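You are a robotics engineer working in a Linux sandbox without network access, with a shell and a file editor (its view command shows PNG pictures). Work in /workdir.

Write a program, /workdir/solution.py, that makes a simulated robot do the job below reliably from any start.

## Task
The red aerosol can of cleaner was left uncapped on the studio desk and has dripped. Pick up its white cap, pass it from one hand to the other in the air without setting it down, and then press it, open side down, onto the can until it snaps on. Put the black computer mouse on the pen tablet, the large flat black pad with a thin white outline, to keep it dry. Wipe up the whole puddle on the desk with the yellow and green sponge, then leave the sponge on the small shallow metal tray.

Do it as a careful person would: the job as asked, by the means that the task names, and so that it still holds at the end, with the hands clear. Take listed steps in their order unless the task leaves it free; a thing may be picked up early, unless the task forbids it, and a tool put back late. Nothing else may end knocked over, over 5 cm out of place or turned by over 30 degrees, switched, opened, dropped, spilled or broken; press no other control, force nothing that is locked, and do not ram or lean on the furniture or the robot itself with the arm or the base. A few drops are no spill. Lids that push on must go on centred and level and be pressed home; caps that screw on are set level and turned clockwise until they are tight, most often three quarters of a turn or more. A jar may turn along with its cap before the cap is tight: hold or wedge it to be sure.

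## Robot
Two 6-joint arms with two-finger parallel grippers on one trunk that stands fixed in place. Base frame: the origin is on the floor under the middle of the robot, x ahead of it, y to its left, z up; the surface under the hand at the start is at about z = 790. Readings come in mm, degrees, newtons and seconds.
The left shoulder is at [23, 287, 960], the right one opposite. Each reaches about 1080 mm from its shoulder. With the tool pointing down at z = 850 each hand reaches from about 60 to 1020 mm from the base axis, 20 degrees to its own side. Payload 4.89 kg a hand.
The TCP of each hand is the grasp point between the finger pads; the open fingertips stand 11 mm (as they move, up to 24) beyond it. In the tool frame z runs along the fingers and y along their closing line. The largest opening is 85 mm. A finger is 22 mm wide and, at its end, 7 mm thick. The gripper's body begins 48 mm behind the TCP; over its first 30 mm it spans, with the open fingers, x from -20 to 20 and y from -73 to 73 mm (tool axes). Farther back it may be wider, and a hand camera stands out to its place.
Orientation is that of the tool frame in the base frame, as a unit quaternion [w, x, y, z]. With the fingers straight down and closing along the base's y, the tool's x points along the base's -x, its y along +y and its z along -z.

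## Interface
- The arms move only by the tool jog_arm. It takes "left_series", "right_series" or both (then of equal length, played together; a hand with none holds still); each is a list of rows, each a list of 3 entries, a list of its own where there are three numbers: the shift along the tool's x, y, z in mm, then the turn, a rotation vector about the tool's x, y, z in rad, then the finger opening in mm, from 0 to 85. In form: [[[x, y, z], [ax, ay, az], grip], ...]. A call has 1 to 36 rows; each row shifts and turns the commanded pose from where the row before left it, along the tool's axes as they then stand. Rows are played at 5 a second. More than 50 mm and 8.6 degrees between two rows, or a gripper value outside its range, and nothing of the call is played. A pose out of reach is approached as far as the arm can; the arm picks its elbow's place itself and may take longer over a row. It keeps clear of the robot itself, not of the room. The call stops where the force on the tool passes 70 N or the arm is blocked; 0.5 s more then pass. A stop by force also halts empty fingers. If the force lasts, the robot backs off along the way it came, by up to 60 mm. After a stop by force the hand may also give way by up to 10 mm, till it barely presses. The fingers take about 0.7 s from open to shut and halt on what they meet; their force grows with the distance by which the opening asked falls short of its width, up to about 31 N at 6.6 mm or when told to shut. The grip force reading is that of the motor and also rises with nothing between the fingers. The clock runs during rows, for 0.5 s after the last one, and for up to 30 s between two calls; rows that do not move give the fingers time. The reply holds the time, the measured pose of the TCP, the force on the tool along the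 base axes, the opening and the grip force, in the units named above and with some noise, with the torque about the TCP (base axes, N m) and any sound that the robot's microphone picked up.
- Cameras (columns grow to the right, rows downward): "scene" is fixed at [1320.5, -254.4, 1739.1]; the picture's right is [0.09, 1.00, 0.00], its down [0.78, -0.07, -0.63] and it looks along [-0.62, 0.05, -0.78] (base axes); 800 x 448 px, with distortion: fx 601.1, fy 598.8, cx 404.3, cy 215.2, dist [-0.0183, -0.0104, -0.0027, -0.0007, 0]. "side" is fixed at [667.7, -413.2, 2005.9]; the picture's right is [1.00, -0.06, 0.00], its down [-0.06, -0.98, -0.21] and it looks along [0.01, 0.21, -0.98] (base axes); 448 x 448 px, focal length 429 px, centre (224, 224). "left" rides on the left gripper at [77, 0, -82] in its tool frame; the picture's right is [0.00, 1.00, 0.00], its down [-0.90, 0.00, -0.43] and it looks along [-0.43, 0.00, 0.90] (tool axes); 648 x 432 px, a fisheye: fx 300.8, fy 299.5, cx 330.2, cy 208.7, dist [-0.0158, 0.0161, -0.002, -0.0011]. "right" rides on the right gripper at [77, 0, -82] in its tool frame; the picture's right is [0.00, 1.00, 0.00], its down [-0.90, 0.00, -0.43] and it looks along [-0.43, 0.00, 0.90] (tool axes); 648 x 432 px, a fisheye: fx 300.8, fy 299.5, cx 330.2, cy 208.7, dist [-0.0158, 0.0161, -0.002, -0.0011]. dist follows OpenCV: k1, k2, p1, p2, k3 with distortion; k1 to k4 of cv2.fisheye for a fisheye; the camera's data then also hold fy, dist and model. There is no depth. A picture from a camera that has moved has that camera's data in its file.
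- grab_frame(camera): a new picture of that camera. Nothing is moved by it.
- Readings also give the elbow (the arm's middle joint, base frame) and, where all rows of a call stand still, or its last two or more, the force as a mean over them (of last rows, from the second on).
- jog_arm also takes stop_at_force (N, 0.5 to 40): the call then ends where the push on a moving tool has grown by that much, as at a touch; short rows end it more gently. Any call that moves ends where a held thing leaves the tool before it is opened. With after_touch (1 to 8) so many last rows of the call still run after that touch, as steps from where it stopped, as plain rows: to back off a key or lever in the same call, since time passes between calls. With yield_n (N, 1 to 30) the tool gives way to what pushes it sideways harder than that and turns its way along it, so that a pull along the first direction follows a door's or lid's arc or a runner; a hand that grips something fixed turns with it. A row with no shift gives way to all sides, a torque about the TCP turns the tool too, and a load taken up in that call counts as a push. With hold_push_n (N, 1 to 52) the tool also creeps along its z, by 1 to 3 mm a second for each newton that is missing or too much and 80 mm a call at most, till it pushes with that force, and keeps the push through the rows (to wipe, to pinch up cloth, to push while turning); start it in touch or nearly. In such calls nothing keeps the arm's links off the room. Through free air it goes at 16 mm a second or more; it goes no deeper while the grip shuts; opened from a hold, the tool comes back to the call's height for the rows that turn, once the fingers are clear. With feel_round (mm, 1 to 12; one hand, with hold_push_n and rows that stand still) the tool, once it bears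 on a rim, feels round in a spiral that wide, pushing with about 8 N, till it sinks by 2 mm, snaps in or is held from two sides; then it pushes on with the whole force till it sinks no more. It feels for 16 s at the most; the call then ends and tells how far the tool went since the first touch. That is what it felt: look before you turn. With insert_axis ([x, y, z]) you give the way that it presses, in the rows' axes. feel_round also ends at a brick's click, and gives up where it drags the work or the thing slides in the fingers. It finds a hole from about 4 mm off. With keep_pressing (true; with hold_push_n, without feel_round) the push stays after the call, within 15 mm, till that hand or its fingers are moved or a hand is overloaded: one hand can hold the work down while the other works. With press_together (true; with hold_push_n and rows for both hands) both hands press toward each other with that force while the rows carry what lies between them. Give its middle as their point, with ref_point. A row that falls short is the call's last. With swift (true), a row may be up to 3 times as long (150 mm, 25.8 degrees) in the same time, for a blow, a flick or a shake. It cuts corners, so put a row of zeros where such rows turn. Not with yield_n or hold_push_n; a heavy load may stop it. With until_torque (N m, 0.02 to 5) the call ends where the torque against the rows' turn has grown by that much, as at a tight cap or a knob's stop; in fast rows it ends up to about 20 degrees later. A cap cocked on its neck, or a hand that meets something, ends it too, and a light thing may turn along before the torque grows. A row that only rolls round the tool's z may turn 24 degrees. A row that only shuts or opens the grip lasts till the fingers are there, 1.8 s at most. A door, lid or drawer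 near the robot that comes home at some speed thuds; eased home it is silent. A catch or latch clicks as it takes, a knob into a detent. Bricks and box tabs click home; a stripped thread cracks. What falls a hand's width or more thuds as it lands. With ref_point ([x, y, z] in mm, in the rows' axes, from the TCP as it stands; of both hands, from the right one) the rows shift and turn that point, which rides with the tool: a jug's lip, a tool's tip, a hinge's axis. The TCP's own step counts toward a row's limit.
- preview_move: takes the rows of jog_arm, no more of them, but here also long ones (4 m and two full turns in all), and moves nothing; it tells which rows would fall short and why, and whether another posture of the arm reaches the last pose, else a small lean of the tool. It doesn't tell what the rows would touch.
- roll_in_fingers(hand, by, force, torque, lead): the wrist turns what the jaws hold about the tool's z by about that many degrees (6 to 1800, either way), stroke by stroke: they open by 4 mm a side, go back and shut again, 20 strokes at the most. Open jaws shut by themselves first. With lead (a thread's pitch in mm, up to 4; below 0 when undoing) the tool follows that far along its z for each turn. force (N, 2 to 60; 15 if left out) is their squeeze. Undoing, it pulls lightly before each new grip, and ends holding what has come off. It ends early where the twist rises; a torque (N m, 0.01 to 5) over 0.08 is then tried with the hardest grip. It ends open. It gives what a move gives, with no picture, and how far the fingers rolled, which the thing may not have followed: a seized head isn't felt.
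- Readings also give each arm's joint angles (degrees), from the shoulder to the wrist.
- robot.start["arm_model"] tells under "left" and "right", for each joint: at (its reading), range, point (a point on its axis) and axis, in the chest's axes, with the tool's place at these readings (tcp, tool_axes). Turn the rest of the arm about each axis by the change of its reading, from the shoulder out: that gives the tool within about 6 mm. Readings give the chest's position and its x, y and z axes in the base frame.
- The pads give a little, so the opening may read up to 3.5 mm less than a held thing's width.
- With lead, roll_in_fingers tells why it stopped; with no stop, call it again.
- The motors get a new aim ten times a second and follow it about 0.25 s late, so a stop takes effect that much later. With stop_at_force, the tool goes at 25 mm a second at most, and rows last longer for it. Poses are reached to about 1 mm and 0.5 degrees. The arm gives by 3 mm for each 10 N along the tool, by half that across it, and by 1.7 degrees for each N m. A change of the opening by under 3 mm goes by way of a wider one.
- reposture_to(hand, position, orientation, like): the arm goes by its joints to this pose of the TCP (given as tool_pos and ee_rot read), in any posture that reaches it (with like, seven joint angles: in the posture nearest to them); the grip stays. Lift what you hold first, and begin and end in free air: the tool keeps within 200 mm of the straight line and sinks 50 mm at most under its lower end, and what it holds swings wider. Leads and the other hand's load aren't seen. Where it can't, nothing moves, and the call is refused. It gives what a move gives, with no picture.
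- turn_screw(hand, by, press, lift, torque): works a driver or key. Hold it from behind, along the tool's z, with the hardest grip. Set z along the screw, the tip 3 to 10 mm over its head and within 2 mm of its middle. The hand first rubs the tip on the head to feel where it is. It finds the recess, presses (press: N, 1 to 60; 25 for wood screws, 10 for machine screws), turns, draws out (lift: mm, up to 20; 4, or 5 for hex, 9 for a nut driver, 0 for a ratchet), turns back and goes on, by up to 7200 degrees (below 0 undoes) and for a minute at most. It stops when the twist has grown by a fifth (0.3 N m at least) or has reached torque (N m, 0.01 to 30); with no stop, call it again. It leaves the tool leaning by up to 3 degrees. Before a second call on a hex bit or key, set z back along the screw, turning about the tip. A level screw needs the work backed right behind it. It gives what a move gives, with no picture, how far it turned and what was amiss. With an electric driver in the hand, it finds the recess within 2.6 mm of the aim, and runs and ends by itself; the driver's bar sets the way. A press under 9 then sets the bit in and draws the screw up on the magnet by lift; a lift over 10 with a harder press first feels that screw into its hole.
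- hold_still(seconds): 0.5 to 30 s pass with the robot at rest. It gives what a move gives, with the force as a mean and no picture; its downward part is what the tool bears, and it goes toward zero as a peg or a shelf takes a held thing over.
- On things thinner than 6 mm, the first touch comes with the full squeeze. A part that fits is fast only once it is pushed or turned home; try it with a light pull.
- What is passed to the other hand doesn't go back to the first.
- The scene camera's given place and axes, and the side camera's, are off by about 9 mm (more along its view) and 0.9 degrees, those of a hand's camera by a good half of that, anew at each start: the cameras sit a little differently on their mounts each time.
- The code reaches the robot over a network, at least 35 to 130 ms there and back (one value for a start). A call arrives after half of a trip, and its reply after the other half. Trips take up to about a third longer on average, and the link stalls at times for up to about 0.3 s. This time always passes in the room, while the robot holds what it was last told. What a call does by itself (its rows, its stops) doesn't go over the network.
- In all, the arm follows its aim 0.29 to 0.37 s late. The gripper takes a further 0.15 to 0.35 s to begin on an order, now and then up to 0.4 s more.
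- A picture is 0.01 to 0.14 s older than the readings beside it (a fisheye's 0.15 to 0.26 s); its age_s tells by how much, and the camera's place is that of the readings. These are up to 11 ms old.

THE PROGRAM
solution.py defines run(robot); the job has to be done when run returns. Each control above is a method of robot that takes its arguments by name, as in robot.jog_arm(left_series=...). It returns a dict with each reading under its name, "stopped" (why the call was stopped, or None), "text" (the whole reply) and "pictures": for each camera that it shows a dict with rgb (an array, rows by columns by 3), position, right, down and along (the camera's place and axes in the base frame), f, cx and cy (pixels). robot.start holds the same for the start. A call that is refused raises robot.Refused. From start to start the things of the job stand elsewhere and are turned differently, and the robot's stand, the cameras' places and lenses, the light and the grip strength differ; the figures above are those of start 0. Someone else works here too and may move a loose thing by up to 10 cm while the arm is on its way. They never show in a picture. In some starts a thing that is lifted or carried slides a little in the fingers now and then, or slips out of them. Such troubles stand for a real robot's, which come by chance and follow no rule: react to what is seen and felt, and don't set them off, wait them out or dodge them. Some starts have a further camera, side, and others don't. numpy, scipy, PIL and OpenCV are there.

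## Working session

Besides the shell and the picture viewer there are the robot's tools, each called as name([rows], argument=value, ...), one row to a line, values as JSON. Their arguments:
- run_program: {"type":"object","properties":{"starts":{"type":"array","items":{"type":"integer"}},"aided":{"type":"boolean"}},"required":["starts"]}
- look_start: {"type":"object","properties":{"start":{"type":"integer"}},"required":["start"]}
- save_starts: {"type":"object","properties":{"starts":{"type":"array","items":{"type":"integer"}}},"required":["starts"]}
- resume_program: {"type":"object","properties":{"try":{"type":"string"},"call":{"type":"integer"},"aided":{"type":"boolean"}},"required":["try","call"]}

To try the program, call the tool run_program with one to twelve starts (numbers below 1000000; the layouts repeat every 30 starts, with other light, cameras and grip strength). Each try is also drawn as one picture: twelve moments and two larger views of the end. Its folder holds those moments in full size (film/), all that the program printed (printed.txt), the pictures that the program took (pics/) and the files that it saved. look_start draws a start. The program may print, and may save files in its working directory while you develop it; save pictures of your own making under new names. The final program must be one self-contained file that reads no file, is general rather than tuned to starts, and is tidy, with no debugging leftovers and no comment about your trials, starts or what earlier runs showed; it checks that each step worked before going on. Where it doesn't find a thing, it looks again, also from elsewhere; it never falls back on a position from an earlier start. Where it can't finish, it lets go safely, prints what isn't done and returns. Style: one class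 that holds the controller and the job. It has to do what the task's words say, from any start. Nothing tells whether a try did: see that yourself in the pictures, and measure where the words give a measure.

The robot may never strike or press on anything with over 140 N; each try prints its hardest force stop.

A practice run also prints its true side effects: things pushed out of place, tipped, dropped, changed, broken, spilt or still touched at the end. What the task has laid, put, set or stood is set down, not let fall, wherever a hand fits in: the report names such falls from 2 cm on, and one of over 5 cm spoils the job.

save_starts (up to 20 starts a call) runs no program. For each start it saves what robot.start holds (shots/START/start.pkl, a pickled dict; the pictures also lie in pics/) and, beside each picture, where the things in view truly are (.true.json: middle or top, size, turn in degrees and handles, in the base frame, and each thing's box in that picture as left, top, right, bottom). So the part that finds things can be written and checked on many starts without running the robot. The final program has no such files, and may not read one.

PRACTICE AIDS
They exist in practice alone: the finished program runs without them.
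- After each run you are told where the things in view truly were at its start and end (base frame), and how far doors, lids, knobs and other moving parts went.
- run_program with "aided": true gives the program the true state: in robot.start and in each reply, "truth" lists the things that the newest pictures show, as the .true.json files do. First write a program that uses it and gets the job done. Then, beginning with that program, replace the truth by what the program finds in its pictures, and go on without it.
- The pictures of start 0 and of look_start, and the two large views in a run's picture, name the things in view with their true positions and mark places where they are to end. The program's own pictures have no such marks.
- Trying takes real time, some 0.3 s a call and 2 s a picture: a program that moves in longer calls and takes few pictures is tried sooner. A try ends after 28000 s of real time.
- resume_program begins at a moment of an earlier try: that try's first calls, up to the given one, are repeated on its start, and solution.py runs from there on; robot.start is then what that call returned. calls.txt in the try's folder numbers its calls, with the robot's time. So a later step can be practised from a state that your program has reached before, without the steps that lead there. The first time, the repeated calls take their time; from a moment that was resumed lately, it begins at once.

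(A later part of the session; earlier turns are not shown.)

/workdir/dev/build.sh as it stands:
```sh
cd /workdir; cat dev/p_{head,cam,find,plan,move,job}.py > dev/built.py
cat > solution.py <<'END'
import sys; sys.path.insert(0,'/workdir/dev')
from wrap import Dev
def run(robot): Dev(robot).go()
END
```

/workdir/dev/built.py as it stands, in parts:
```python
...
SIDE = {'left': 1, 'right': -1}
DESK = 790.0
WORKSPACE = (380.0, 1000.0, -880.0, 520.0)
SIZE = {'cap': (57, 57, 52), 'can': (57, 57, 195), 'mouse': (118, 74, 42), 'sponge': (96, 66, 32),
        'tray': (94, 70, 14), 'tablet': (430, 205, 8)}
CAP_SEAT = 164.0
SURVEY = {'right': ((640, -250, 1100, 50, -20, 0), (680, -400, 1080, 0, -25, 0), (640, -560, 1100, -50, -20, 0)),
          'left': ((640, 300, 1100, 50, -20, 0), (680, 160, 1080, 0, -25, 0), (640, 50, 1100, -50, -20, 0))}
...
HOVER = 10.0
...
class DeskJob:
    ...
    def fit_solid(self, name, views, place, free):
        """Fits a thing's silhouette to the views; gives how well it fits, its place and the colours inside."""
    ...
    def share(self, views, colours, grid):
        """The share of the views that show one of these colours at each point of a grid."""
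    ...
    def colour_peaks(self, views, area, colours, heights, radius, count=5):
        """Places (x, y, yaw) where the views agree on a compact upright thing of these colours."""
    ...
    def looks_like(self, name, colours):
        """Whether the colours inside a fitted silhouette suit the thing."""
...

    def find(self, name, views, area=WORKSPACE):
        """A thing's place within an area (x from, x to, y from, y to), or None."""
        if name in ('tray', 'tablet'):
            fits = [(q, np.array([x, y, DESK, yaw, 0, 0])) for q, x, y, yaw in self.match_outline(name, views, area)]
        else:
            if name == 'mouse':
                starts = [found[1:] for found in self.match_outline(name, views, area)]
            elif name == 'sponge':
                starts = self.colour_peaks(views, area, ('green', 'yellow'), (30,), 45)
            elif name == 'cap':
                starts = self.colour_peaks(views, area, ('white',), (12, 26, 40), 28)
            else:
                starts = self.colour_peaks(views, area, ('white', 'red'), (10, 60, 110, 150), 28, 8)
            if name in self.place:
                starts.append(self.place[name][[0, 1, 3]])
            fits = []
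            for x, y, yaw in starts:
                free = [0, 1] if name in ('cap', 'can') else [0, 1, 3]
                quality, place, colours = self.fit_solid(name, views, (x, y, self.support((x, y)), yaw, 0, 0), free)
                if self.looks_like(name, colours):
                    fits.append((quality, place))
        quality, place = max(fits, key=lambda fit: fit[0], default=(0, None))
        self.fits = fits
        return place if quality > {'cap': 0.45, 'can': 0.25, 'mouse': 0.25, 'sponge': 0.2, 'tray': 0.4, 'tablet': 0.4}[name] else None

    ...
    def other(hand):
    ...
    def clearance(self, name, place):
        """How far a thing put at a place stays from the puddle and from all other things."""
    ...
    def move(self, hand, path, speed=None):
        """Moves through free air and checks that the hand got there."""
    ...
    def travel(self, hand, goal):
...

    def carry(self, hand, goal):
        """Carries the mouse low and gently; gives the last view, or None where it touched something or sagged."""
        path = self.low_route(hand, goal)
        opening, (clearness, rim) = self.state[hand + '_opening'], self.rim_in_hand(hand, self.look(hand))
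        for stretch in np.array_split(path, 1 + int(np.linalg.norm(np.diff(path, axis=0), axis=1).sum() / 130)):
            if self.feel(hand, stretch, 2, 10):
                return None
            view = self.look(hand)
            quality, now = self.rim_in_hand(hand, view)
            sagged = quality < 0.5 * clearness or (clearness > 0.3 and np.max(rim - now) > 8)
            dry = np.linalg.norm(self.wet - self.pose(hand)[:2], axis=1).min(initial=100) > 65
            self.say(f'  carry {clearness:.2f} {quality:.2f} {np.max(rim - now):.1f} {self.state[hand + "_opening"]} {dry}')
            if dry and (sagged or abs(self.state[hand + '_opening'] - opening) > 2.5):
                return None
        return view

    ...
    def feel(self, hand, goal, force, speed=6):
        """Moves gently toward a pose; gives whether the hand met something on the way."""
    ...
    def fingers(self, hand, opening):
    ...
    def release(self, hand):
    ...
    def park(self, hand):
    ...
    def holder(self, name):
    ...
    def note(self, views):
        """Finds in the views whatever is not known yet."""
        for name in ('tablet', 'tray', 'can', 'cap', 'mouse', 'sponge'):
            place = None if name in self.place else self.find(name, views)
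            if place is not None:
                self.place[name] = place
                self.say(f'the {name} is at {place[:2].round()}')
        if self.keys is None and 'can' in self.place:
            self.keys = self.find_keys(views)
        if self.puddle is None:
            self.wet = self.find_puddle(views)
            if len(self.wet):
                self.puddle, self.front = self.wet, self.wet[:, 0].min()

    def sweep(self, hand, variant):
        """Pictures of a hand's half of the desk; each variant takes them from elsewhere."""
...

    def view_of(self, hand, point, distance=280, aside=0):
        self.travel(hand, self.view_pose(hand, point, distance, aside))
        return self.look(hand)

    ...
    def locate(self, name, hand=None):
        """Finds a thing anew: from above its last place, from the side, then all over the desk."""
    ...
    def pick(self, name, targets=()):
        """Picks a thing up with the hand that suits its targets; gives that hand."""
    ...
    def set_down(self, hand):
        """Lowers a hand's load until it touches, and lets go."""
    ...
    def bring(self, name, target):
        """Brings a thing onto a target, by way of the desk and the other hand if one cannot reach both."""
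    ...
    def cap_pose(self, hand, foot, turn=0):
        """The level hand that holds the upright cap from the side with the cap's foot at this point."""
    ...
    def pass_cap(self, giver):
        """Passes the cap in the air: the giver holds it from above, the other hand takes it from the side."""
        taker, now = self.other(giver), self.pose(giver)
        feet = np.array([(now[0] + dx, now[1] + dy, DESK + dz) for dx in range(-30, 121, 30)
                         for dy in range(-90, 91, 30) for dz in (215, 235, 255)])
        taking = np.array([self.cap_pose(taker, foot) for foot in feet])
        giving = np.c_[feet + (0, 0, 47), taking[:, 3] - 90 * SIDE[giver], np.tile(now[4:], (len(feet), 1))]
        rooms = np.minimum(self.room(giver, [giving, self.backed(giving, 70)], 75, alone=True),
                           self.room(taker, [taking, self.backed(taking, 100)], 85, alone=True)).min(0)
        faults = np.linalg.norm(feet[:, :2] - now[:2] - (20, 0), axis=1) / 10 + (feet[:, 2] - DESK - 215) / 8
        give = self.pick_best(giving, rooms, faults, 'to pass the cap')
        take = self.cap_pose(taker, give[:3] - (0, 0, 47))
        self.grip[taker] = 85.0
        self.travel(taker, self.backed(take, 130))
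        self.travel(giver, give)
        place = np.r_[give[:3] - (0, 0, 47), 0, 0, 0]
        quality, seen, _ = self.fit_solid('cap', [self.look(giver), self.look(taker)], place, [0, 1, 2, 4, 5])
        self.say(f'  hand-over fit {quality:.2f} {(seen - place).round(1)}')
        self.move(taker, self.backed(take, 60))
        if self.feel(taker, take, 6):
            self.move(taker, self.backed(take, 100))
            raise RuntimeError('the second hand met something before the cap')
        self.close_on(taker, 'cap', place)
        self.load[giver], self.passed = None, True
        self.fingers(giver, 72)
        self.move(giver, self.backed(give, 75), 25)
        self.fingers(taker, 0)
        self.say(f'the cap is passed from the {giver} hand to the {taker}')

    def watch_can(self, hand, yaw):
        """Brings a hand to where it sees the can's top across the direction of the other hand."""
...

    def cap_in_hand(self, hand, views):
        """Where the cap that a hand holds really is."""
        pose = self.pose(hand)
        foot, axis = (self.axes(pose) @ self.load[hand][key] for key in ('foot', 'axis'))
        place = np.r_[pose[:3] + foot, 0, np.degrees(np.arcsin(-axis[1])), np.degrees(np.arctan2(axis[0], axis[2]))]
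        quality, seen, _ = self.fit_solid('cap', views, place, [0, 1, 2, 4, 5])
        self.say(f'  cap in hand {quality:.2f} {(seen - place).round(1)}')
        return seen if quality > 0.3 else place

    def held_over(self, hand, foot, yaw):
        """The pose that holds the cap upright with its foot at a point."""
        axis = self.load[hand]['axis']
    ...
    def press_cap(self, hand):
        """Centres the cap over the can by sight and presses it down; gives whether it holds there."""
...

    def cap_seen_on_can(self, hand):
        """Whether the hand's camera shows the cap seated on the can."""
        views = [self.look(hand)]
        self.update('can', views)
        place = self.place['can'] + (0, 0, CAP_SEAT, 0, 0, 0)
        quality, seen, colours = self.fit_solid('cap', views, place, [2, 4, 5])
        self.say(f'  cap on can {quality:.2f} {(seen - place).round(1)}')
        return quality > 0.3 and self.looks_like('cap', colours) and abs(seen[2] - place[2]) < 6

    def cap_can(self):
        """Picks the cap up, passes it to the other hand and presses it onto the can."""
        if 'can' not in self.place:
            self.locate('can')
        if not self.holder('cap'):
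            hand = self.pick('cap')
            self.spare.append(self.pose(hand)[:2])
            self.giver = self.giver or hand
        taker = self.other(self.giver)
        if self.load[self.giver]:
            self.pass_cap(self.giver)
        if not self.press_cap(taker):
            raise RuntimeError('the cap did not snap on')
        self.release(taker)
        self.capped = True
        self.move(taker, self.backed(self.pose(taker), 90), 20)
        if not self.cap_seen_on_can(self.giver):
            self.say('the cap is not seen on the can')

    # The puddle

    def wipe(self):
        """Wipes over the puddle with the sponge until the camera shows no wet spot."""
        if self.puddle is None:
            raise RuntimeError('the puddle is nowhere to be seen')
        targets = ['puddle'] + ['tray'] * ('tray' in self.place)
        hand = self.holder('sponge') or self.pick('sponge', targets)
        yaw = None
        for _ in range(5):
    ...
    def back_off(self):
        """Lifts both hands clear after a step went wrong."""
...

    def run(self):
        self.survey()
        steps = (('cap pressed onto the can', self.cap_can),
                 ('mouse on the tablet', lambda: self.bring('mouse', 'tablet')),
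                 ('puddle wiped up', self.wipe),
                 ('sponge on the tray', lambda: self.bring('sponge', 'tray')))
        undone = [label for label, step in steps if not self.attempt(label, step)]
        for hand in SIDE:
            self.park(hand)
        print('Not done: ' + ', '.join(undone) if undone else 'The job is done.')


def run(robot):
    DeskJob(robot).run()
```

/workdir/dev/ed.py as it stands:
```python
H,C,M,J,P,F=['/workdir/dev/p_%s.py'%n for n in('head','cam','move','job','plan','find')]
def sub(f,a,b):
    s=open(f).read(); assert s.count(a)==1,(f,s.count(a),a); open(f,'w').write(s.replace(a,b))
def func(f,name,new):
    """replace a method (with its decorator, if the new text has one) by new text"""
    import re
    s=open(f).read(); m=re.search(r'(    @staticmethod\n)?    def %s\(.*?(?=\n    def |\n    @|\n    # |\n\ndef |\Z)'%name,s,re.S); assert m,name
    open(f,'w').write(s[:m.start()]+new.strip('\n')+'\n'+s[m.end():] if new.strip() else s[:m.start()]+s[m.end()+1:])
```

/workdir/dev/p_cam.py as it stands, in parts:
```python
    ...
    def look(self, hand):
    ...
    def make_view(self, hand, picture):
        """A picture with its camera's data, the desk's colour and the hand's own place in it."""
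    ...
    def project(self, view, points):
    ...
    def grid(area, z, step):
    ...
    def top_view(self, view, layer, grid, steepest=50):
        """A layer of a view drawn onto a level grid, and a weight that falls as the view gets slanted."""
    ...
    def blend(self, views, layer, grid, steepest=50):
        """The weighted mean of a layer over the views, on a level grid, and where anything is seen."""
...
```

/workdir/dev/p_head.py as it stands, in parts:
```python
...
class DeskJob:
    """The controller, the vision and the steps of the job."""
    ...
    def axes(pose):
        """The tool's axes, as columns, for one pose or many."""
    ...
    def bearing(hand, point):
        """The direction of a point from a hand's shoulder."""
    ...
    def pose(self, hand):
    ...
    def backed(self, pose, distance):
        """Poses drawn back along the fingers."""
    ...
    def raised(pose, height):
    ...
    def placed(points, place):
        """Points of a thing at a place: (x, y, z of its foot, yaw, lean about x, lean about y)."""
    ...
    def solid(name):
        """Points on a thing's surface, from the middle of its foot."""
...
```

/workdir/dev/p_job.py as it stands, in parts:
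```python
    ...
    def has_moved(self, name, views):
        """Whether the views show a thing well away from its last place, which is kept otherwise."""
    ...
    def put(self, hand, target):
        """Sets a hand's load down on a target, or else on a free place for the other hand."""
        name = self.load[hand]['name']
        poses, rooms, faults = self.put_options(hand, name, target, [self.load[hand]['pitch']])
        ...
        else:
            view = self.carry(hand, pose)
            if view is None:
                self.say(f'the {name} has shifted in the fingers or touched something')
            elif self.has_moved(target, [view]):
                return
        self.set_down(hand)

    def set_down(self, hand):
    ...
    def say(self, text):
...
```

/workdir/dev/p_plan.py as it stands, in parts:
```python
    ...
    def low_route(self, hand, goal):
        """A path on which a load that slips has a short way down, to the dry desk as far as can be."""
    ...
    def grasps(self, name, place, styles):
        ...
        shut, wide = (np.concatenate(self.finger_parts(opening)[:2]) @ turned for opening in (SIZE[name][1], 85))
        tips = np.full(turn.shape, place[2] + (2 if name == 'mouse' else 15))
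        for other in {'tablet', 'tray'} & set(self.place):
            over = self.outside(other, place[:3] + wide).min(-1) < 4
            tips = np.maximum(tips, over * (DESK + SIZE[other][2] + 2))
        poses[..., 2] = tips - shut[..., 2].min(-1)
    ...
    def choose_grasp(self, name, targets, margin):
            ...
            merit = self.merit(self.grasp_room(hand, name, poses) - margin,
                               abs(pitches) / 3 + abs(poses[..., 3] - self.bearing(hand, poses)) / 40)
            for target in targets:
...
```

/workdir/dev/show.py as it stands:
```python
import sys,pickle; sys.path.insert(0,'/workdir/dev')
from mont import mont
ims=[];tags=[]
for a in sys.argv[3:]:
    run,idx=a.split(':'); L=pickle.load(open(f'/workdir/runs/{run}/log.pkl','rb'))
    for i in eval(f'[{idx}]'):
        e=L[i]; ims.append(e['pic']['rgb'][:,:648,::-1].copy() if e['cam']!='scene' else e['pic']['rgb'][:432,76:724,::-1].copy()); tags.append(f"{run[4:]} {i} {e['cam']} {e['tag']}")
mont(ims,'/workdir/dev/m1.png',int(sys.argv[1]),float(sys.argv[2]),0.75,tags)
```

resume_program(try="015_start35", call=54, aided=true)

```text
start 35: the program ran to its end; ended at 266 s after 50 calls; force stops 0; side effects: bench sponge was laid on the spill, not wiped over it; picture: runs/018_start35/film.png
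truly, at the start (base frame, mm): lid middle [630.0, -80.0, 816.0], turned -90.0 degrees; oven cleaner can middle [732.0, -87.0, 887.0], turned -82.0 degrees; computer mouse middle [651.0, 238.0, 811.0], turned -84.0 degrees; pen tablet middle [790.0, -390.0, 794.0], turned -87.0 degrees; bench sponge middle [801.0, 92.0, 806.0]; parts tray middle [612.0, -363.0, 797.0], turned -105.0 degrees; stage piano d sharp five key middle [527.0, 146.0, 736.0], turned to -0.0 degrees (shut 0.0, open 3.0); stage piano f sharp five key middle [527.0, 104.0, 736.0], turned to -0.0 degrees (shut 0.0, open 3.0); stage piano c sharp five key middle [527.0, 174.0, 736.0], turned to -0.0 degrees (shut 0.0, open 3.0); stage piano g sharp five key middle [527.0, 77.0, 736.0], turned to -0.0 degrees (shut 0.0, open 3.0); stage piano a sharp five key middle [527.0, 51.0, 736.0], turned to -0.0 degrees (shut 0.0, open 3.0); stage piano a sharp four key middle [527.0, 216.0, 736.0], turned to -0.0 degrees (shut 0.0, open 3.0); stage piano e five key middle [491.0, 134.0, 728.0], turned to -0.0 degrees (shut 0.0, open 3.0); stage piano f five key middle [490.0, 115.0, 728.0], turned to -0.0 degrees (shut 0.0, open 3.0); stage piano d five key middle [492.0, 160.0, 728.0], turned to -0.0 degrees (shut 0.0, open 3.0); stage piano g five key middle [489.0, 90.0, 728.0], turned to -0.0 degrees (shut 0.0, open 3.0)
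truly, at the end (base frame, mm): lid middle [732.0, -89.0, 980.0], turned -108.0 degrees; oven cleaner can middle [732.0, -89.0, 887.0], turned -81.0 degrees; computer mouse middle [803.0, -391.0, 819.0], turned -88.0 degrees; pen tablet middle [790.0, -390.0, 794.0], turned -87.0 degrees; bench sponge middle [801.0, 92.0, 806.0]; parts tray middle [612.0, -363.0, 797.0], turned -105.0 degrees; clip launcher track four pan knob middle [951.0, -318.0, 839.0], turned to 135.0 degrees (shut 0.0, open 270.0); clip launcher track five pan knob middle [952.0, -350.0, 839.0], turned to 135.0 degrees (shut 0.0, open 270.0); clip launcher track three pan knob middle [949.0, -286.0, 839.0], turned to 135.0 degrees (shut 0.0, open 270.0); clip launcher track six pan knob middle [954.0, -382.0, 839.0], turned to 135.0 degrees (shut 0.0, open 270.0); clip launcher track two pan knob middle [947.0, -254.0, 839.0], turned to 135.0 degrees (shut 0.0, open 270.0); clip launcher track one pan knob middle [946.0, -222.0, 839.0], turned to 135.0 degrees (shut 0.0, open 270.0); clip launcher tap button middle [953.0, -452.0, 833.0], slid to -0.0 (shut 0.0, open 2.0); clip launcher track eight fader middle [1029.0, -338.0, 837.0], slid to 0.0 (shut 0.0, open 60.0); clip launcher track seven fader middle [1027.0, -298.0, 837.0], slid to 0.0 (shut 0.0, open 60.0); clip launcher scene button middle [956.0, -512.0, 833.0], slid to -0.0 (shut 0.0, open 2.0)
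truly, parts that move: stage piano d sharp five key turns from 0 (shut) to 3 (open) degrees: -0 at the start, -0 to -0 on the way, -0 at the end; stage piano f sharp five key turns from 0 (shut) to 3 (open) degrees: -0 at the start, -0 to -0 on the way, -0 at the end; stage piano c sharp five key turns from 0 (shut) to 3 (open) degrees: -0 at the start, -0 to -0 on the way, -0 at the end; stage piano g sharp five key turns from 0 (shut) to 3 (open) degrees: -0 at the start, -0 to -0 on the way, -0 at the end; stage piano a sharp five key turns from 0 (shut) to 3 (open) degrees: -0 at the start, -0 to -0 on the way, -0 at the end; stage piano a sharp four key turns from 0 (shut) to 3 (open) degrees: -0 at the start, -0 to -0 on the way, -0 at the end; stage piano e five key turns from 0 (shut) to 3 (open) degrees: -0 at the start, -0 to -0 on the way, -0 at the end; stage piano f five key turns from 0 (shut) to 3 (open) degrees: -0 at the start, -0 to -0 on the way, -0 at the end
```

```bash
cd /workdir; cat runs/018_start35/out.txt
```

```text
 141.4 c56 [1]   pose [647.9 240.2 818.9   5.9   9.7   0.1] rel [-3.3  0.5 -0.6] tilt 0 gf 43.4 F [-0.5, 1.2, -1.7]
 157.4 c58 [2]   pose [603.1 100.7 825.7  -7.9   9.4   0.1] rel [-3.5  0.8  2.3] tilt 1 gf 40.6 F [0.8, -0.1, -0.9]
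 157.4 c58 [2]   carry 0.52 0.48 4.8 72.8 False
 159.3 c59 [2]   right [601.   88.7 828.4  -9.9  10.1   0.2] F[-0.1, 0.4, 3.8] stopped in row 4 (right hand): the force on the tool changed 
 159.3 c59 [2] the mouse has shifted in the fingers or touched something
 161.5 c60 [2] the mouse is set down at [601.  89.]
 165.7 c63 [3]   find mouse [610.   88.1 790.  169.9   0.    0. ] 0.58@610,88 0.58@610,88 0.31@496,-20
 171.1 c65 [4]   find mouse [611.2  88.2 790.  -10.1   0.    0. ] 0.63@611,88 0.63@611,88 0.33@513,-52
 175.1 c68 [5]   find mouse [610.7  88.1 790.  169.8   0.    0. ] 0.58@610,88 0.57@610,87 0.27@507,60
 181.2 c70 [5]   grip right [608.7  88.9 807.1 -10.4   0.   -0.1] 73.9 42.7
 182.5 c72 [6]   pose [609.7  89.2 816.1 -10.4   0.   -0.1] rel [-3.3  0.4 -3.9] tilt 0 gf 43.5 F [1.0, 0.2, -1.3]
 196.5 c74 [7]   pose [593.  -10.1 822.4  -5.6   0.1  -0.2] rel [-3.   0.4 -3.6] tilt 0 gf 43.1 F [0.5, -0.8, -1.7]
 196.5 c74 [7]   carry 0.36 0.41 1.9 73.9 False
 201.8 c76 [8]   pose [ 603.2 -105.8  818.1   -0.8    0.3   -0.1] rel [-2.8 -0.2 -3.9] tilt 0 gf 43.7 F [1.0, 0.5, -1.4]
 201.8 c76 [8]   carry 0.36 0.37 6.3 73.9 True
 207.3 c78 [9]   pose [ 647.8 -199.1  827.9   -1.3   -0.5    0.1] rel [-3.2  0.2 -4.1] tilt 1 gf 43.1 F [-0.1, 0.8, -0.9]
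 207.3 c78 [9]   carry 0.36 0.40 7.6 73.9 True
 212.9 c80 [10]   pose [ 716.2 -285.8  828.3   -4.7   -0.     0.1] rel [-2.8  0.  -3.7] tilt 0 gf 43.4 F [0.5, 0.4, -1.2]
 212.9 c80 [10]   carry 0.36 0.41 9.6 73.9 True
 212.9 c80 [10] the mouse has shifted in the fingers or touched something
 215.4 c81 [10]   right [ 717.  -285.3  819.1   -4.7   -0.1    0.1] F[0.1, 0.5, 0.5] stopped in row 7 (right hand): the force on the tool changed 
 217.1 c82 [10] the mouse is set down at [ 717. -285.]
 220.3 c84 [11]   find mouse [ 720.  -285.6  798.    -2.     0.     0. ] 0.62@719,-285 0.62@719,-285 0.28@682,-375
 225.1 c86 [12]   find mouse [ 720.  -285.1  798.    -2.     0.     0. ] 0.64@719,-285 0.64@719,-285 0.24@736,-221
 227.8 c88 [13]   find mouse [ 719.9 -285.3  798.    -2.3    0.     0. ] 0.56@719,-285 0.55@719,-285 0.26@681,-375
 234.1 c90 [13]   grip right [ 718.5 -285.6  816.3   -2.6   -0.1   -0.1] 73.6 43.1
 235.4 c92 [14]   pose [ 719.5 -286.2  825.9   -2.6    0.3    0.4] rel [-2.5  0.3 -3.1] tilt 1 gf 43.8 F [0.1, -0.2, -2.3]
 247.1 c94 [15]   pose [ 758.1 -335.4  829.7   -1.6   -0.2   -0. ] rel [-2.9 -0.5 -2.3] tilt 0 gf 44.1 F [0.4, -0.6, -1.8]
 247.1 c94 [15]   carry 0.41 0.46 3.7 73.6 True
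 251.1 c96 [16]   pose [ 800.8 -389.6  829.1    0.5    0.2   -0. ] rel [-2.2 -0.4 -2.9] tilt 0 gf 43.5 F [0.4, -0.2, -1.2]
 251.1 c96 [16]   carry 0.41 0.49 3.1 73.6 True
 251.1 c96 [16]   find tablet [ 799.5 -389.2  790.    93.     0.     0. ] 0.45@799,-389 0.35@798,-360 0.35@800,-414
 254.2 c97 [16]   right [ 800.3 -391.   816.3    0.5    0.2   -0.1] F[-0.1, -0.3, -0.3] stopped in row 8 (right hand): the force on the tool changed 
 255.9 c98 [16] the mouse is set down at [ 800. -391.]
 258.9 c100 [17]   find mouse [ 802.2 -390.3  798.   181.2    0.     0. ] 0.77@802,-390 0.71@802,-390 0.71@802,-390
 265.6 c104 [19]   find mouse [ 803.  -390.4  798.     1.     0.     0. ] 0.74@802,-390 0.74@802,-390 0.71@802,-390
 265.6 c104 [19]   find tablet [ 799.4 -388.5  790.    92.9    0.     0. ] 0.82@799,-388 0.62@798,-360 0.61@800,-416
 265.6 c104 [19] done: mouse
 265.6 c104 [19] real 228 {'left': array([ 2.3,  0.5, -2.1,  0.1,  0.2, -0.1]), 'right': array([ 1.6,  4.7,  2.7,  0.2,  0.3, -0. ])}
```

```bash
cd /workdir; cat > dev/e1.py <<'END'
import sys; sys.path.insert(0,'/workdir/dev')
from ed import *
func(M,'carry','''
    def carry(self, hand, goal):
        """Carries a load low, and by touch near other things; gives whether it got there as it was gripped."""
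        opening, low = self.state[hand + '_opening'], DESK + self.load[hand]['height'] + HOVER + 7
        for near, stretch in itertools.groupby(self.low_route(hand, goal), lambda pose: pose[2] > low):
            if not near:
                self.move(hand, list(stretch))
            elif self.feel(hand, list(stretch), 2, 10):
                return False
            if abs(self.state[hand + '_opening'] - opening) > 2.5 or self.state[hand + '_force'][2] > 2:
                return False
        return True
''')
func(M,'rim_in_hand','')
sub(J,"""        else:
            view = self.carry(hand, pose)
            if view is None:
                self.say(f'the {name} has shifted in the fingers or touched something')
            elif self.has_moved(target, [view]):
                return
""","""        elif not self.carry(hand, pose):
            self.say(f'the {name} has shifted in the fingers or touched something')
        elif self.has_moved(target, [self.look(hand)]):
            return
""")
sub(P,"(2 if name == 'mouse' else 15))","(0.5 if name == 'mouse' else 15))")
sub(P,"DESK + SIZE[other][2] + 2))","DESK + SIZE[other][2] + 0.5))")
sub(P,"abs(pitches) / 3 + abs(poses","abs(pitches) / 2.5 + abs(poses")
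END
python3 dev/e1.py; bash dev/build.sh; grep -n "margin\|< 1:" dev/p_job.py dev/p_plan.py
```

```text
dev/p_job.py:116:            if np.linalg.norm(self.place[name][:2] - expected[:2]) > tolerance or self.grasp_room(hand, name, grasp) < 1:
dev/p_job.py:133:        for margin in (9 if name == 'sponge' else 1, 1, 1, 0, 0):
dev/p_job.py:134:            hand, style = self.choose_cap_grasp() if name == 'cap' else self.choose_grasp(name, targets, margin)
dev/p_plan.py:238:    def choose_grasp(self, name, targets, margin):
dev/p_plan.py:245:            merit = self.merit(self.grasp_room(hand, name, poses) - margin,
```

```bash
cd /workdir; cat > dev/e1.py <<'END'
import sys; sys.path.insert(0,'/workdir/dev')
from ed import *
sub(J,"""        place = np.r_[give[:3] - (0, 0, 47), 0, 0, 0]
        quality, seen, _ = self.fit_solid('cap', [self.look(giver), self.look(taker)], place, [0, 1, 2, 4, 5])
        self.say(f'  hand-over fit {quality:.2f} {(seen - place).round(1)}')
        self.move(taker, self.backed(take, 60))
""","""        place = np.r_[give[:3] - (0, 0, 47), 0, 0, 0]
        seen = self.cap_in_hand(giver, [self.look(hand) for hand in SIDE])
        if np.linalg.norm(seen[:3] - place[:3]) > 7:
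            place, take = seen, self.cap_pose(taker, seen)
        self.move(taker, self.backed(take, 60))
""")
func(J,'cap_in_hand','''
    def cap_in_hand(self, hand, views):
        """Where the cap that a hand holds really is; it may have slid down in the fingers."""
        pose = self.pose(hand)
        foot, axis = (self.axes(pose) @ self.load[hand][key] for key in ('foot', 'axis'))
        place = np.r_[pose[:3] + foot, 0, np.degrees(np.arcsin(-axis[1])), np.degrees(np.arctan2(axis[0], axis[2]))]
        fits = [self.fit_solid('cap', views, self.raised(place, -slide), [0, 1, 2, 4, 5]) for slide in (0, 10)]
        quality, seen, _ = max(fits, key=lambda fit: fit[0])
        self.say(f'  cap in hand {quality:.2f} {(seen - place).round(1)}')
        return seen if quality > 0.3 else place
''')
func(J,'cap_seen_on_can','''
    def cap_sits(self, views):
        """Whether the views show the cap seated on the can."""
        place = self.raised(self.place['can'], CAP_SEAT)
        quality, seen, colours = self.fit_solid('cap', views, place, [0, 1, 2, 4, 5])
        self.say(f'  cap on can {quality:.2f} {(seen - place).round(1)}')
        return quality > 0.3 and self.looks_like('cap', colours) and abs(seen[2] - place[2]) < 6
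''')
func(J,'cap_can','''
    def cap_can(self):
        """Picks the cap up, passes it to the other hand and presses it onto the can."""
        if self.capped and not self.holder('cap'):
            self.locate('can', self.giver)
            views = []
            for turn in (-40, 20):
                self.watch_can(self.giver, self.bearing(self.other(self.giver), self.place['can']) + turn)
                views.append(self.look(self.giver))
            if self.cap_sits(views):
                return
        if 'can' not in self.place:
            self.locate('can')
        if not self.holder('cap'):
            hand = self.pick('cap')
            self.spare.append(self.pose(hand)[:2])
            self.giver = self.giver or hand
        taker = self.other(self.giver)
        if self.load[self.giver]:
            self.pass_cap(self.giver)
        if not self.press_cap(taker):
            raise RuntimeError('the cap did not snap on')
        self.release(taker)
        self.capped = True
        self.move(taker, self.backed(self.pose(taker), 90), 20)
        if not self.cap_sits([self.look(hand) for hand in SIDE]):
            raise RuntimeError('the cap is not seen on the can')
''')
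sub(J,"""    def view_of(self""","""    def review(self):
        \"\"\"Looks whether someone has moved any of the things.\"\"\"
        views = []
        for hand in SIDE:
            self.park(self.other(hand))
            self.travel(hand, SURVEY[hand][1])
            views.append(self.look(hand))
        for name in list(self.place):
            self.has_moved(name, views)

    def view_of(self""")
sub(J,"""        if self.puddle is None:
            raise RuntimeError('the puddle is nowhere to be seen')
""","""        if self.puddle is None:
            self.note([view for hand in SIDE for variant in (0, 1) for view in self.sweep(hand, variant)])
        if self.puddle is None:
            raise RuntimeError('the puddle is nowhere to be seen')
""")
func(J,'attempt','''
    def attempt(self, step, tries=1):
        """Tries a step until it works; gives whether it did. No trouble may end the job with a thing in the hand."""
        for _ in range(tries):
            try:
                self.back_off()
                step()
                return True
            except Exception as trouble:
                self.say(str(trouble))
        return False

    def let_go(self, hand):
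        """Sets what a hand still holds down on the freest place."""
        name, pose = self.load[hand]['name'], self.pose(hand)
        places = [np.r_[spot, DESK, self.bearing(hand, spot)] for spot in self.spare + [pose[:2]]]
        place = max(places, key=lambda place: self.clearance(name, place))
        self.attempt(lambda: self.travel(hand, self.raised(np.r_[place, 0, 0], self.load[hand]['height'] + 50)))
        if self.load[hand]:
            self.set_down(hand)
''')
s=open(J).read()
i=s.index("    def run(self):"); k=s.index("\n\ndef run(robot)")
s=s[:i]+'''    def run(self):
        self.attempt(self.survey, 2)
        steps = (('press the cap onto the can', self.cap_can),
                 ('put the mouse on the tablet', lambda: self.bring('mouse', 'tablet')),
                 ('wipe up the puddle', self.wipe),
                 ('put the sponge on the tray', lambda: self.bring('sponge', 'tray')))
        undone = []
        for label, step in steps:
            if self.attempt(step, 8):
                self.say(f'done: {label}')
            else:
                undone.append(label)
            for hand in SIDE:
                if self.load[hand] and step != self.wipe:
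                    self.attempt(lambda: self.let_go(hand), 2)
            if step not in (self.wipe, steps[-1][1]):
                self.attempt(self.review)
        for hand in SIDE:
            self.attempt(lambda: self.park(hand), 2)
        print('Not done: ' + ', '.join(undone) if undone else 'The job is done.')
'''+s[k:]
open(J,'w').write(s)
END
python3 dev/e1.py; bash dev/build.sh; head -24 runs/015_start59/out.txt; grep -n "sponge" runs/015_start59/out.txt | head; python3 dev/show.py 4 0.5 015_start59:0,1,2,3,4,5,6,7
```

```text
  20.9 c12 [8]   find tablet [ 652.7 -594.7  790.    78.4    0.     0. ] 0.76@652,-594 0.58@647,-620 0.55@658,-566
  20.9 c12 [8] the tablet is at [ 653. -595.]
  20.9 c12 [8]   find tray [ 767.6 -241.   790.   139.     0.     0. ] 0.44@767,-240 0.39@583,-721 0.28@619,416
  20.9 c12 [8] the tray is at [ 768. -241.]
  20.9 c12 [8]   find can [687.6 -83.4 790.   90.    0.    0. ] 0.60@687,-83 0.60@687,-83
  20.9 c12 [8] the can is at [688. -83.]
  20.9 c12 [8]   find cap [579.6 -81.  790.   86.5   0.    0. ] 0.90@579,-80 0.12@881,427 0.08@453,123
  20.9 c12 [8] the cap is at [580. -81.]
  20.9 c12 [8]   find mouse [729.9 206.4 790.    3.1   0.    0. ] 0.53@729,206 0.24@504,-683
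  20.9 c12 [8] the mouse is at [730. 206.]
  20.9 c12 [8]   find sponge None 
  69.9 c27 [14]   find sponge None 
  79.5 c30 [15]   find cap [580.2 -80.  790.   86.5   0.    0. ] 0.97@580,-79 0.97@580,-80 0.35@719,-99
  82.1 c32 [16]   find cap [580.4 -80.8 790.  -49.4   0.    0. ] 0.96@580,-80 0.96@580,-80 0.36@734,-100
  85.1 c35 [17]   find cap [579.9 -80.6 790.  -49.4   0.    0. ] 0.96@579,-80 0.96@579,-80 0.32@720,-99
  87.4 c37 [18]   find cap [580.5 -80.5 790.  -49.4   0.    0. ] 0.96@580,-80 0.96@580,-80 0.47@705,-85
  91.3 c39 [19]   find cap [580.5 -80.4 790.  -47.2   0.    0. ] 0.95@580,-80 0.94@580,-80
  93.9 c40 [19]   grip left [580.6 -81.2 837.7 -39.7   0.4   0. ] 56.6 43.3
 108.5 c45 [21]   hand-over fit 0.59 [-1.4  1.4 -0.2  0.   0.2  1.9]
 116.4 c48 [21]   grip right [ 574.3  -84.7 1028.4   33.1   83.1    0. ] 56.4 43.7
 121.3 c51 [21] the cap is passed from the left hand to the right
 127.0 c53 [22]   find can [687.8 -83.3 790.  -63.2   0.    0. ] 0.68@687,-83 0.67@687,-83 0.66@687,-83
 131.3 c57 [24]   cap in hand 0.60 [-0.2  1.6 -0.1  0.   2.3  0.8]
 131.3 c57 [24]   find can [687.3 -82.4 790.  -54.4   0.    0. ] 0.60@687,-82 0.60@687,-82 0.60@687,-82
11:  20.9 c12 [8]   find sponge None 
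12:  69.9 c27 [14]   find sponge None 
44: 253.8 c104 [39]   find sponge None 
45: 280.4 c119 [45]   find sponge [736.8  28.4 790.   63.2   0.    0. ] 0.59@736,28
46: 289.6 c122 [46]   find sponge [737.5  28.5 790.   63.1   0.    0. ] 0.92@737,28 0.92@737,28 0.92@737,28
49: 304.5 c126 [46] the sponge is drawn into the open
50: 317.9 c129 [47]   find sponge [697.7  51.2 790.   63.3   0.    0. ] 0.85@697,51 0.85@697,51 0.85@697,51
51: 320.2 c131 [48]   find sponge [697.5  51.1 790.   63.3   0.    0. ] 0.83@697,51 0.83@697,51 0.82@697,51
52: 324.0 c133 [49]   find sponge [697.8  51.8 790.   63.2   0.    0. ] 0.81@697,51 0.81@697,51 0.81@697,51
60: 410.5 c153 [51] the sponge is set down at [ 770. -240.]
```

View /workdir/dev/m1.png

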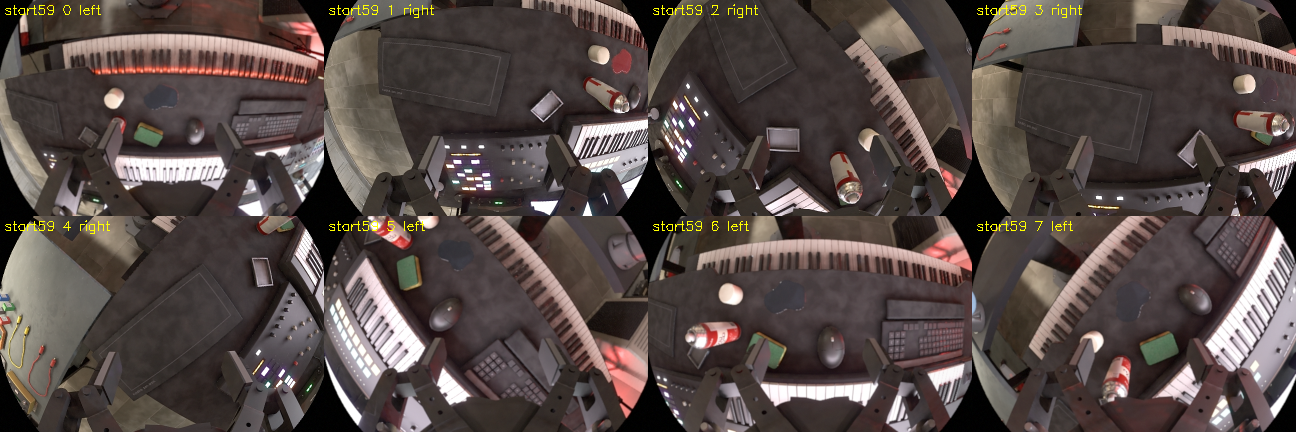

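```bash
cd /workdir; cat > dev/off2.py <<'END'
import sys,pickle,time,glob; sys.path.insert(0,'/workdir/dev')
import numpy as np, cv2, built
np.set_printoptions(suppress=True,precision=1,linewidth=200)
class R: start=None
def load(run):
    return pickle.load(open(f'/workdir/runs/{run}/log.pkl','rb'))
def views(L,idx,ref=None):
    j=built.DeskJob(R); j.mount=L[ref if ref is not None else max(max(idx),8)]['mount']; V=[]
    for i in idx:
        e=L[i]; j.state=e['r']; j.load=e['load']; V.append(j.make_view(e['cam'],e['pic']))
    return j,V
END
cat > dev/t_sp.py <<'END'
from off2 import *
L=load('015_start59'); j,V=views(L,range(8))
for i,v in enumerate(V):
    g=j.grid((725,750,15,40),820,3); print(i,j.share([v],('green','yellow'),g).mean().round(2), j.blend([v],'tint',g,72)[0].mean((0,1)).round(2).tolist(), j.top_view(v,'grey',g,72)[1].mean().round(2))
print(j.colour_peaks(V,built.WORKSPACE,('green','yellow'),(30,),45))
END
python3 dev/t_sp.py
```

```text
0 1.0 [0.3499999940395355, 0.8700000047683716, 0.6299999952316284] 1.0
1 0.0 [0.550000011920929, -0.3700000047683716, -0.4300000071525574] 1.0
2 0.0 [0.8700000047683716, 0.8700000047683716, 0.8199999928474426] 1.0
3 0.3 [0.5899999737739563, 0.5400000214576721, 0.41999998688697815] 1.0
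4 0.0 [0.0, 0.0, 0.0] 0.0
5 1.0 [0.18000000715255737, 0.6700000166893005, 0.3799999952316284] 1.0
6 0.0 [0.0, 0.0, 0.0] 0.0
7 1.0 [0.20999999344348907, 0.6899999976158142, 0.4000000059604645] 1.0
[(np.float64(750.2152785857179), np.float64(35.07806950752852), np.float64(73.47782620286623))]
```

```bash
cd /workdir; cat > dev/e1.py <<'END'
import sys; sys.path.insert(0,'/workdir/dev')
from ed import *
sub(F,"""    def find(self, name, views, area=WORKSPACE):
        \"\"\"A thing's place within an area (x from, x to, y from, y to), or None.\"\"\"
""","""    def past_can(self, view):
        \"\"\"The view without the pixels that the can covers.\"\"\"
        pixels = self.project(view, self.placed(self.solid('can'), self.place['can']))
        return dict(view, clear=cv2.fillConvexPoly(view['clear'].copy(), cv2.convexHull(pixels.astype(np.int32)), 0))

    def find(self, name, views, area=WORKSPACE):
        \"\"\"A thing's place within an area (x from, x to, y from, y to), or None.\"\"\"
        if name != 'can' and 'can' in self.place:
            views = [self.past_can(view) for view in views]
""")
sub(J,"for name in ('tablet', 'tray', 'can', 'cap', 'mouse', 'sponge'):","for name in ('can', 'tablet', 'tray', 'cap', 'mouse', 'sponge'):")
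END
python3 dev/e1.py; bash dev/build.sh; cat dev/off.py; ls runs; nproc
```

```text
import sys,pickle,time,types,os,glob,json; sys.path.insert(0,'/workdir/dev')
import numpy as np, cv2
np.set_printoptions(suppress=True, precision=2, linewidth=200)
from scipy.spatial.transform import Rotation
from mont import mont
from lay import layout
def module(parts=None):
    src=''.join(open(f'/workdir/dev/p_{p}.py').read() for p in (parts or ['head','cam','find','plan','move','job']) if os.path.exists(f'/workdir/dev/p_{p}.py'))
    open('/workdir/dev/built.py','w').write(src)
    import built; return built
B=module()
def job(start): return B.DeskJob(types.SimpleNamespace(start=start))
def survey(s,run='008'):
    L=pickle.load(open(f'/workdir/runs/{run}_start{s}/log.pkl','rb'))
    j=job(L[0]['r']); V=[]
    for e in L:
        if e['cam'] not in('left','right'): V.append(None); continue
        j.state=e['r']; V.append(j.make_view(e['cam'],e['pic']))
    f=f'/tmp/mount{run}_{s}.pkl'
    if os.path.exists(f): j.mount=pickle.load(open(f,'rb')); [j.mask(v) for v in V if v]
    else:
        t=time.time(); j.calibrate([v for v in V if v]); pickle.dump(j.mount,open(f,'wb')); print(s,j.mount,time.time()-t)
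    return j,V,L
def shot(s):
    st=pickle.load(open(f'/workdir/shots/{s}/start.pkl','rb')); j=job(st)
    return j,[j.make_view(h,st['pictures'][h]) for h in('left','right')]
def fused(j,V,area,z,step,steep=50):
    g=j.grid(area,z,step); A=0;W=0
    for v in V:
        o,w=j.top_view(v,'rgb',g,steep); A=A+o*w[...,None]; W=W+w
    return (A/np.maximum(W,1e-3)[...,None]).astype(np.uint8)[...,::-1].copy()
def gam(im,g=.6): return (255*(im/255.)**g).astype(np.uint8)
003_start0
004_start0
005_start7
006_start2
006_start7
007_start0
008_start22
008_start26
008_start5
008_start9
009_start14
010_start9
011_start9
012_start1
012_start14
012_start17
012_start21
012_start24
012_start26
012_start5
012_start7
013_start26
014_start1
015_start30
015_start31
015_start32
015_start33
015_start35
015_start36
015_start46
015_start50
015_start55
015_start59
016_start46
017_start46
018_start35
2
```

```bash
cd /workdir; cat > dev/t_sv.py <<'END'
from off2 import *
import os
runs=sys.argv[1:]
for run in runs:
    L=load(run); j,V=views(L,range(8)); j.say=lambda t:None
    ref=L[9]['place']; out=[]
    for name in ('can','tablet','tray','cap','mouse','sponge'):
        p=j.find(name,V)
        if p is not None: j.place[name]=p
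        f=sorted(j.fits,key=lambda f:-f[0]); 
        far=[q for q,pl in f if np.linalg.norm(pl[:2]-f[0][1][:2])>35]
        out.append(f"{name} {f[0][0] if f else 0:.2f}/{far[0] if far else 0:.2f} d{np.linalg.norm(p[:2]-ref[name][:2]) if p is not None and name in ref else -1:.0f}")
    two=[V[3],V[6]]; mv=[]
    for name in list(j.place):
        if j.has_moved(name,two): mv.append('MOVED '+name)
        mv.append('%.2f'%max([f[0] for f in j.fits],default=0))
    print(run,' | '.join(out),mv,flush=True)
END
(python3 dev/t_sv.py 015_start{30,31,32,33,35} 012_start{1,14,17,21} > /tmp/a.txt &  python3 dev/t_sv.py 015_start{36,46,50,55,59} 012_start{24,26,5,7} > /tmp/b.txt; wait); cat /tmp/a.txt /tmp/b.txt
```

```text
015_start30 can 0.61/0.00 d0 | tablet 0.66/0.28 d0 | tray 0.60/0.27 d0 | cap 0.93/0.15 d2 | mouse 0.52/0.26 d0 | sponge 0.81/0.00 d0 ['0.61', '0.70', '0.60', '0.94', '0.46', '0.83']
015_start31 can 0.64/0.17 d0 | tablet 0.65/0.40 d0 | tray 0.65/0.31 d0 | cap 0.95/0.07 d0 | mouse 0.48/0.21 d0 | sponge 0.86/0.00 d0 ['0.65', '0.75', '0.68', '0.96', '0.47', '0.78']
015_start32 can 0.63/0.00 d0 | tablet 0.67/0.45 d0 | tray 0.60/0.32 d0 | cap 0.95/0.12 d0 | mouse 0.62/0.22 d0 | sponge 0.83/0.00 d0 ['0.65', '0.74', '0.64', '0.95', '0.57', '0.86']
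015_start33 can 0.55/0.14 d0 | tablet 0.64/0.29 d0 | tray 0.67/0.34 d0 | cap 0.95/0.32 d1 | mouse 0.55/0.21 d0 | sponge 0.81/0.00 d0 ['0.52', '0.50', '0.67', '0.96', '0.50', '0.86']
015_start35 can 0.62/0.16 d0 | tablet 0.68/0.00 d0 | tray 0.64/0.30 d0 | cap 0.95/0.17 d1 | mouse 0.53/0.20 d0 | sponge 0.83/0.00 d0 ['0.68', '0.73', '0.67', '0.96', '0.53', '0.85']
012_start1 can 0.63/0.12 d0 | tablet 0.65/0.28 d0 | tray 0.61/0.27 d0 | cap 0.95/0.11 d0 | mouse 0.49/0.18 d0 | sponge 0.84/0.00 d0 ['0.67', '0.74', '0.61', '0.97', '0.51', '0.68']
012_start14 can 0.60/0.05 d0 | tablet 0.69/0.00 d0 | tray 0.60/0.30 d0 | cap 0.93/0.21 d1 | mouse 0.59/0.18 d0 | sponge 0.86/0.00 d0 ['0.00', '0.71', '0.63', '0.94', '0.58', '0.88']
012_start17 can 0.65/0.00 d0 | tablet 0.69/0.42 d0 | tray 0.60/0.32 d0 | cap 0.95/0.14 d0 | mouse 0.55/0.20 d0 | sponge 0.81/0.00 d-1 ['0.68', '0.73', '0.55', '0.95', '0.51', '0.77']
012_start21 can 0.56/0.00 d0 | tablet 0.59/0.36 d0 | tray 0.59/0.30 d0 | cap 0.93/0.10 d2 | mouse 0.50/0.20 d0 | sponge 0.80/0.00 d0 ['0.56', '0.75', '0.67', '0.94', '0.50', '0.83']
015_start36 can 0.58/0.00 d0 | tablet 0.60/0.35 d0 | tray 0.57/0.33 d0 | cap 0.92/0.15 d0 | mouse 0.49/0.17 d0 | sponge 0.81/0.00 d0 ['0.62', '0.66', '0.52', '0.92', '0.48', '0.79']
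015_start46 can 0.51/0.00 d0 | tablet 0.61/0.26 d0 | tray 0.56/0.28 d0 | cap 0.92/0.10 d1 | mouse 0.63/0.26 d0 | sponge 0.80/0.00 d0 ['0.48', '0.66', '0.55', '0.93', '0.60', '0.83']
015_start50 can 0.52/0.16 d0 | tablet 0.67/0.28 d0 | tray 0.54/0.29 d0 | cap 0.94/0.11 d0 | mouse 0.57/0.39 d0 | sponge 0.82/0.00 d0 ['0.57', '0.74', '0.63', '0.96', '0.49', '0.83']
015_start55 can 0.65/0.03 d0 | tablet 0.75/0.46 d0 | tray 0.68/0.29 d0 | cap 0.95/0.17 d1 | mouse 0.64/0.19 d0 | sponge 0.83/0.00 d0 ['0.66', '0.79', '0.69', '0.95', '0.66', '0.80']
015_start59 can 0.60/0.00 d0 | tablet 0.76/0.46 d0 | tray 0.51/0.39 d0 | cap 0.90/0.12 d0 | mouse 0.58/0.16 d0 | sponge 0.80/0.00 d-1 ['0.63', '0.78', '0.40', '0.92', '0.63', '0.82']
012_start24 can 0.60/0.08 d0 | tablet 0.76/0.00 d0 | tray 0.69/0.33 d0 | cap 0.95/0.15 d0 | mouse 0.59/0.00 d0 | sponge 0.86/0.00 d0 ['0.57', '0.83', '0.70', '0.96', '0.53', '0.87']
012_start26 can 0.61/0.00 d0 | tablet 0.66/0.40 d0 | tray 0.62/0.29 d0 | cap 0.95/0.18 d0 | mouse 0.51/0.19 d0 | sponge 0.82/0.00 d0 ['0.68', '0.77', '0.63', '0.96', '0.46', '0.83']
012_start5 can 0.57/0.00 d0 | tablet 0.53/0.00 d0 | tray 0.56/0.28 d0 | cap 0.93/0.05 d1 | mouse 0.53/0.19 d0 | sponge 0.80/0.00 d0 ['0.62', '0.61', '0.62', '0.93', '0.52', '0.81']
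012_start7 can 0.57/0.00 d0 | tablet 0.57/0.00 d0 | tray 0.56/0.29 d0 | cap 0.93/0.22 d-1 | mouse 0.53/0.27 d0 | sponge 0.81/0.00 d0 ['0.60', '0.66', '0.58', '0.94', '0.54', '0.81']
```

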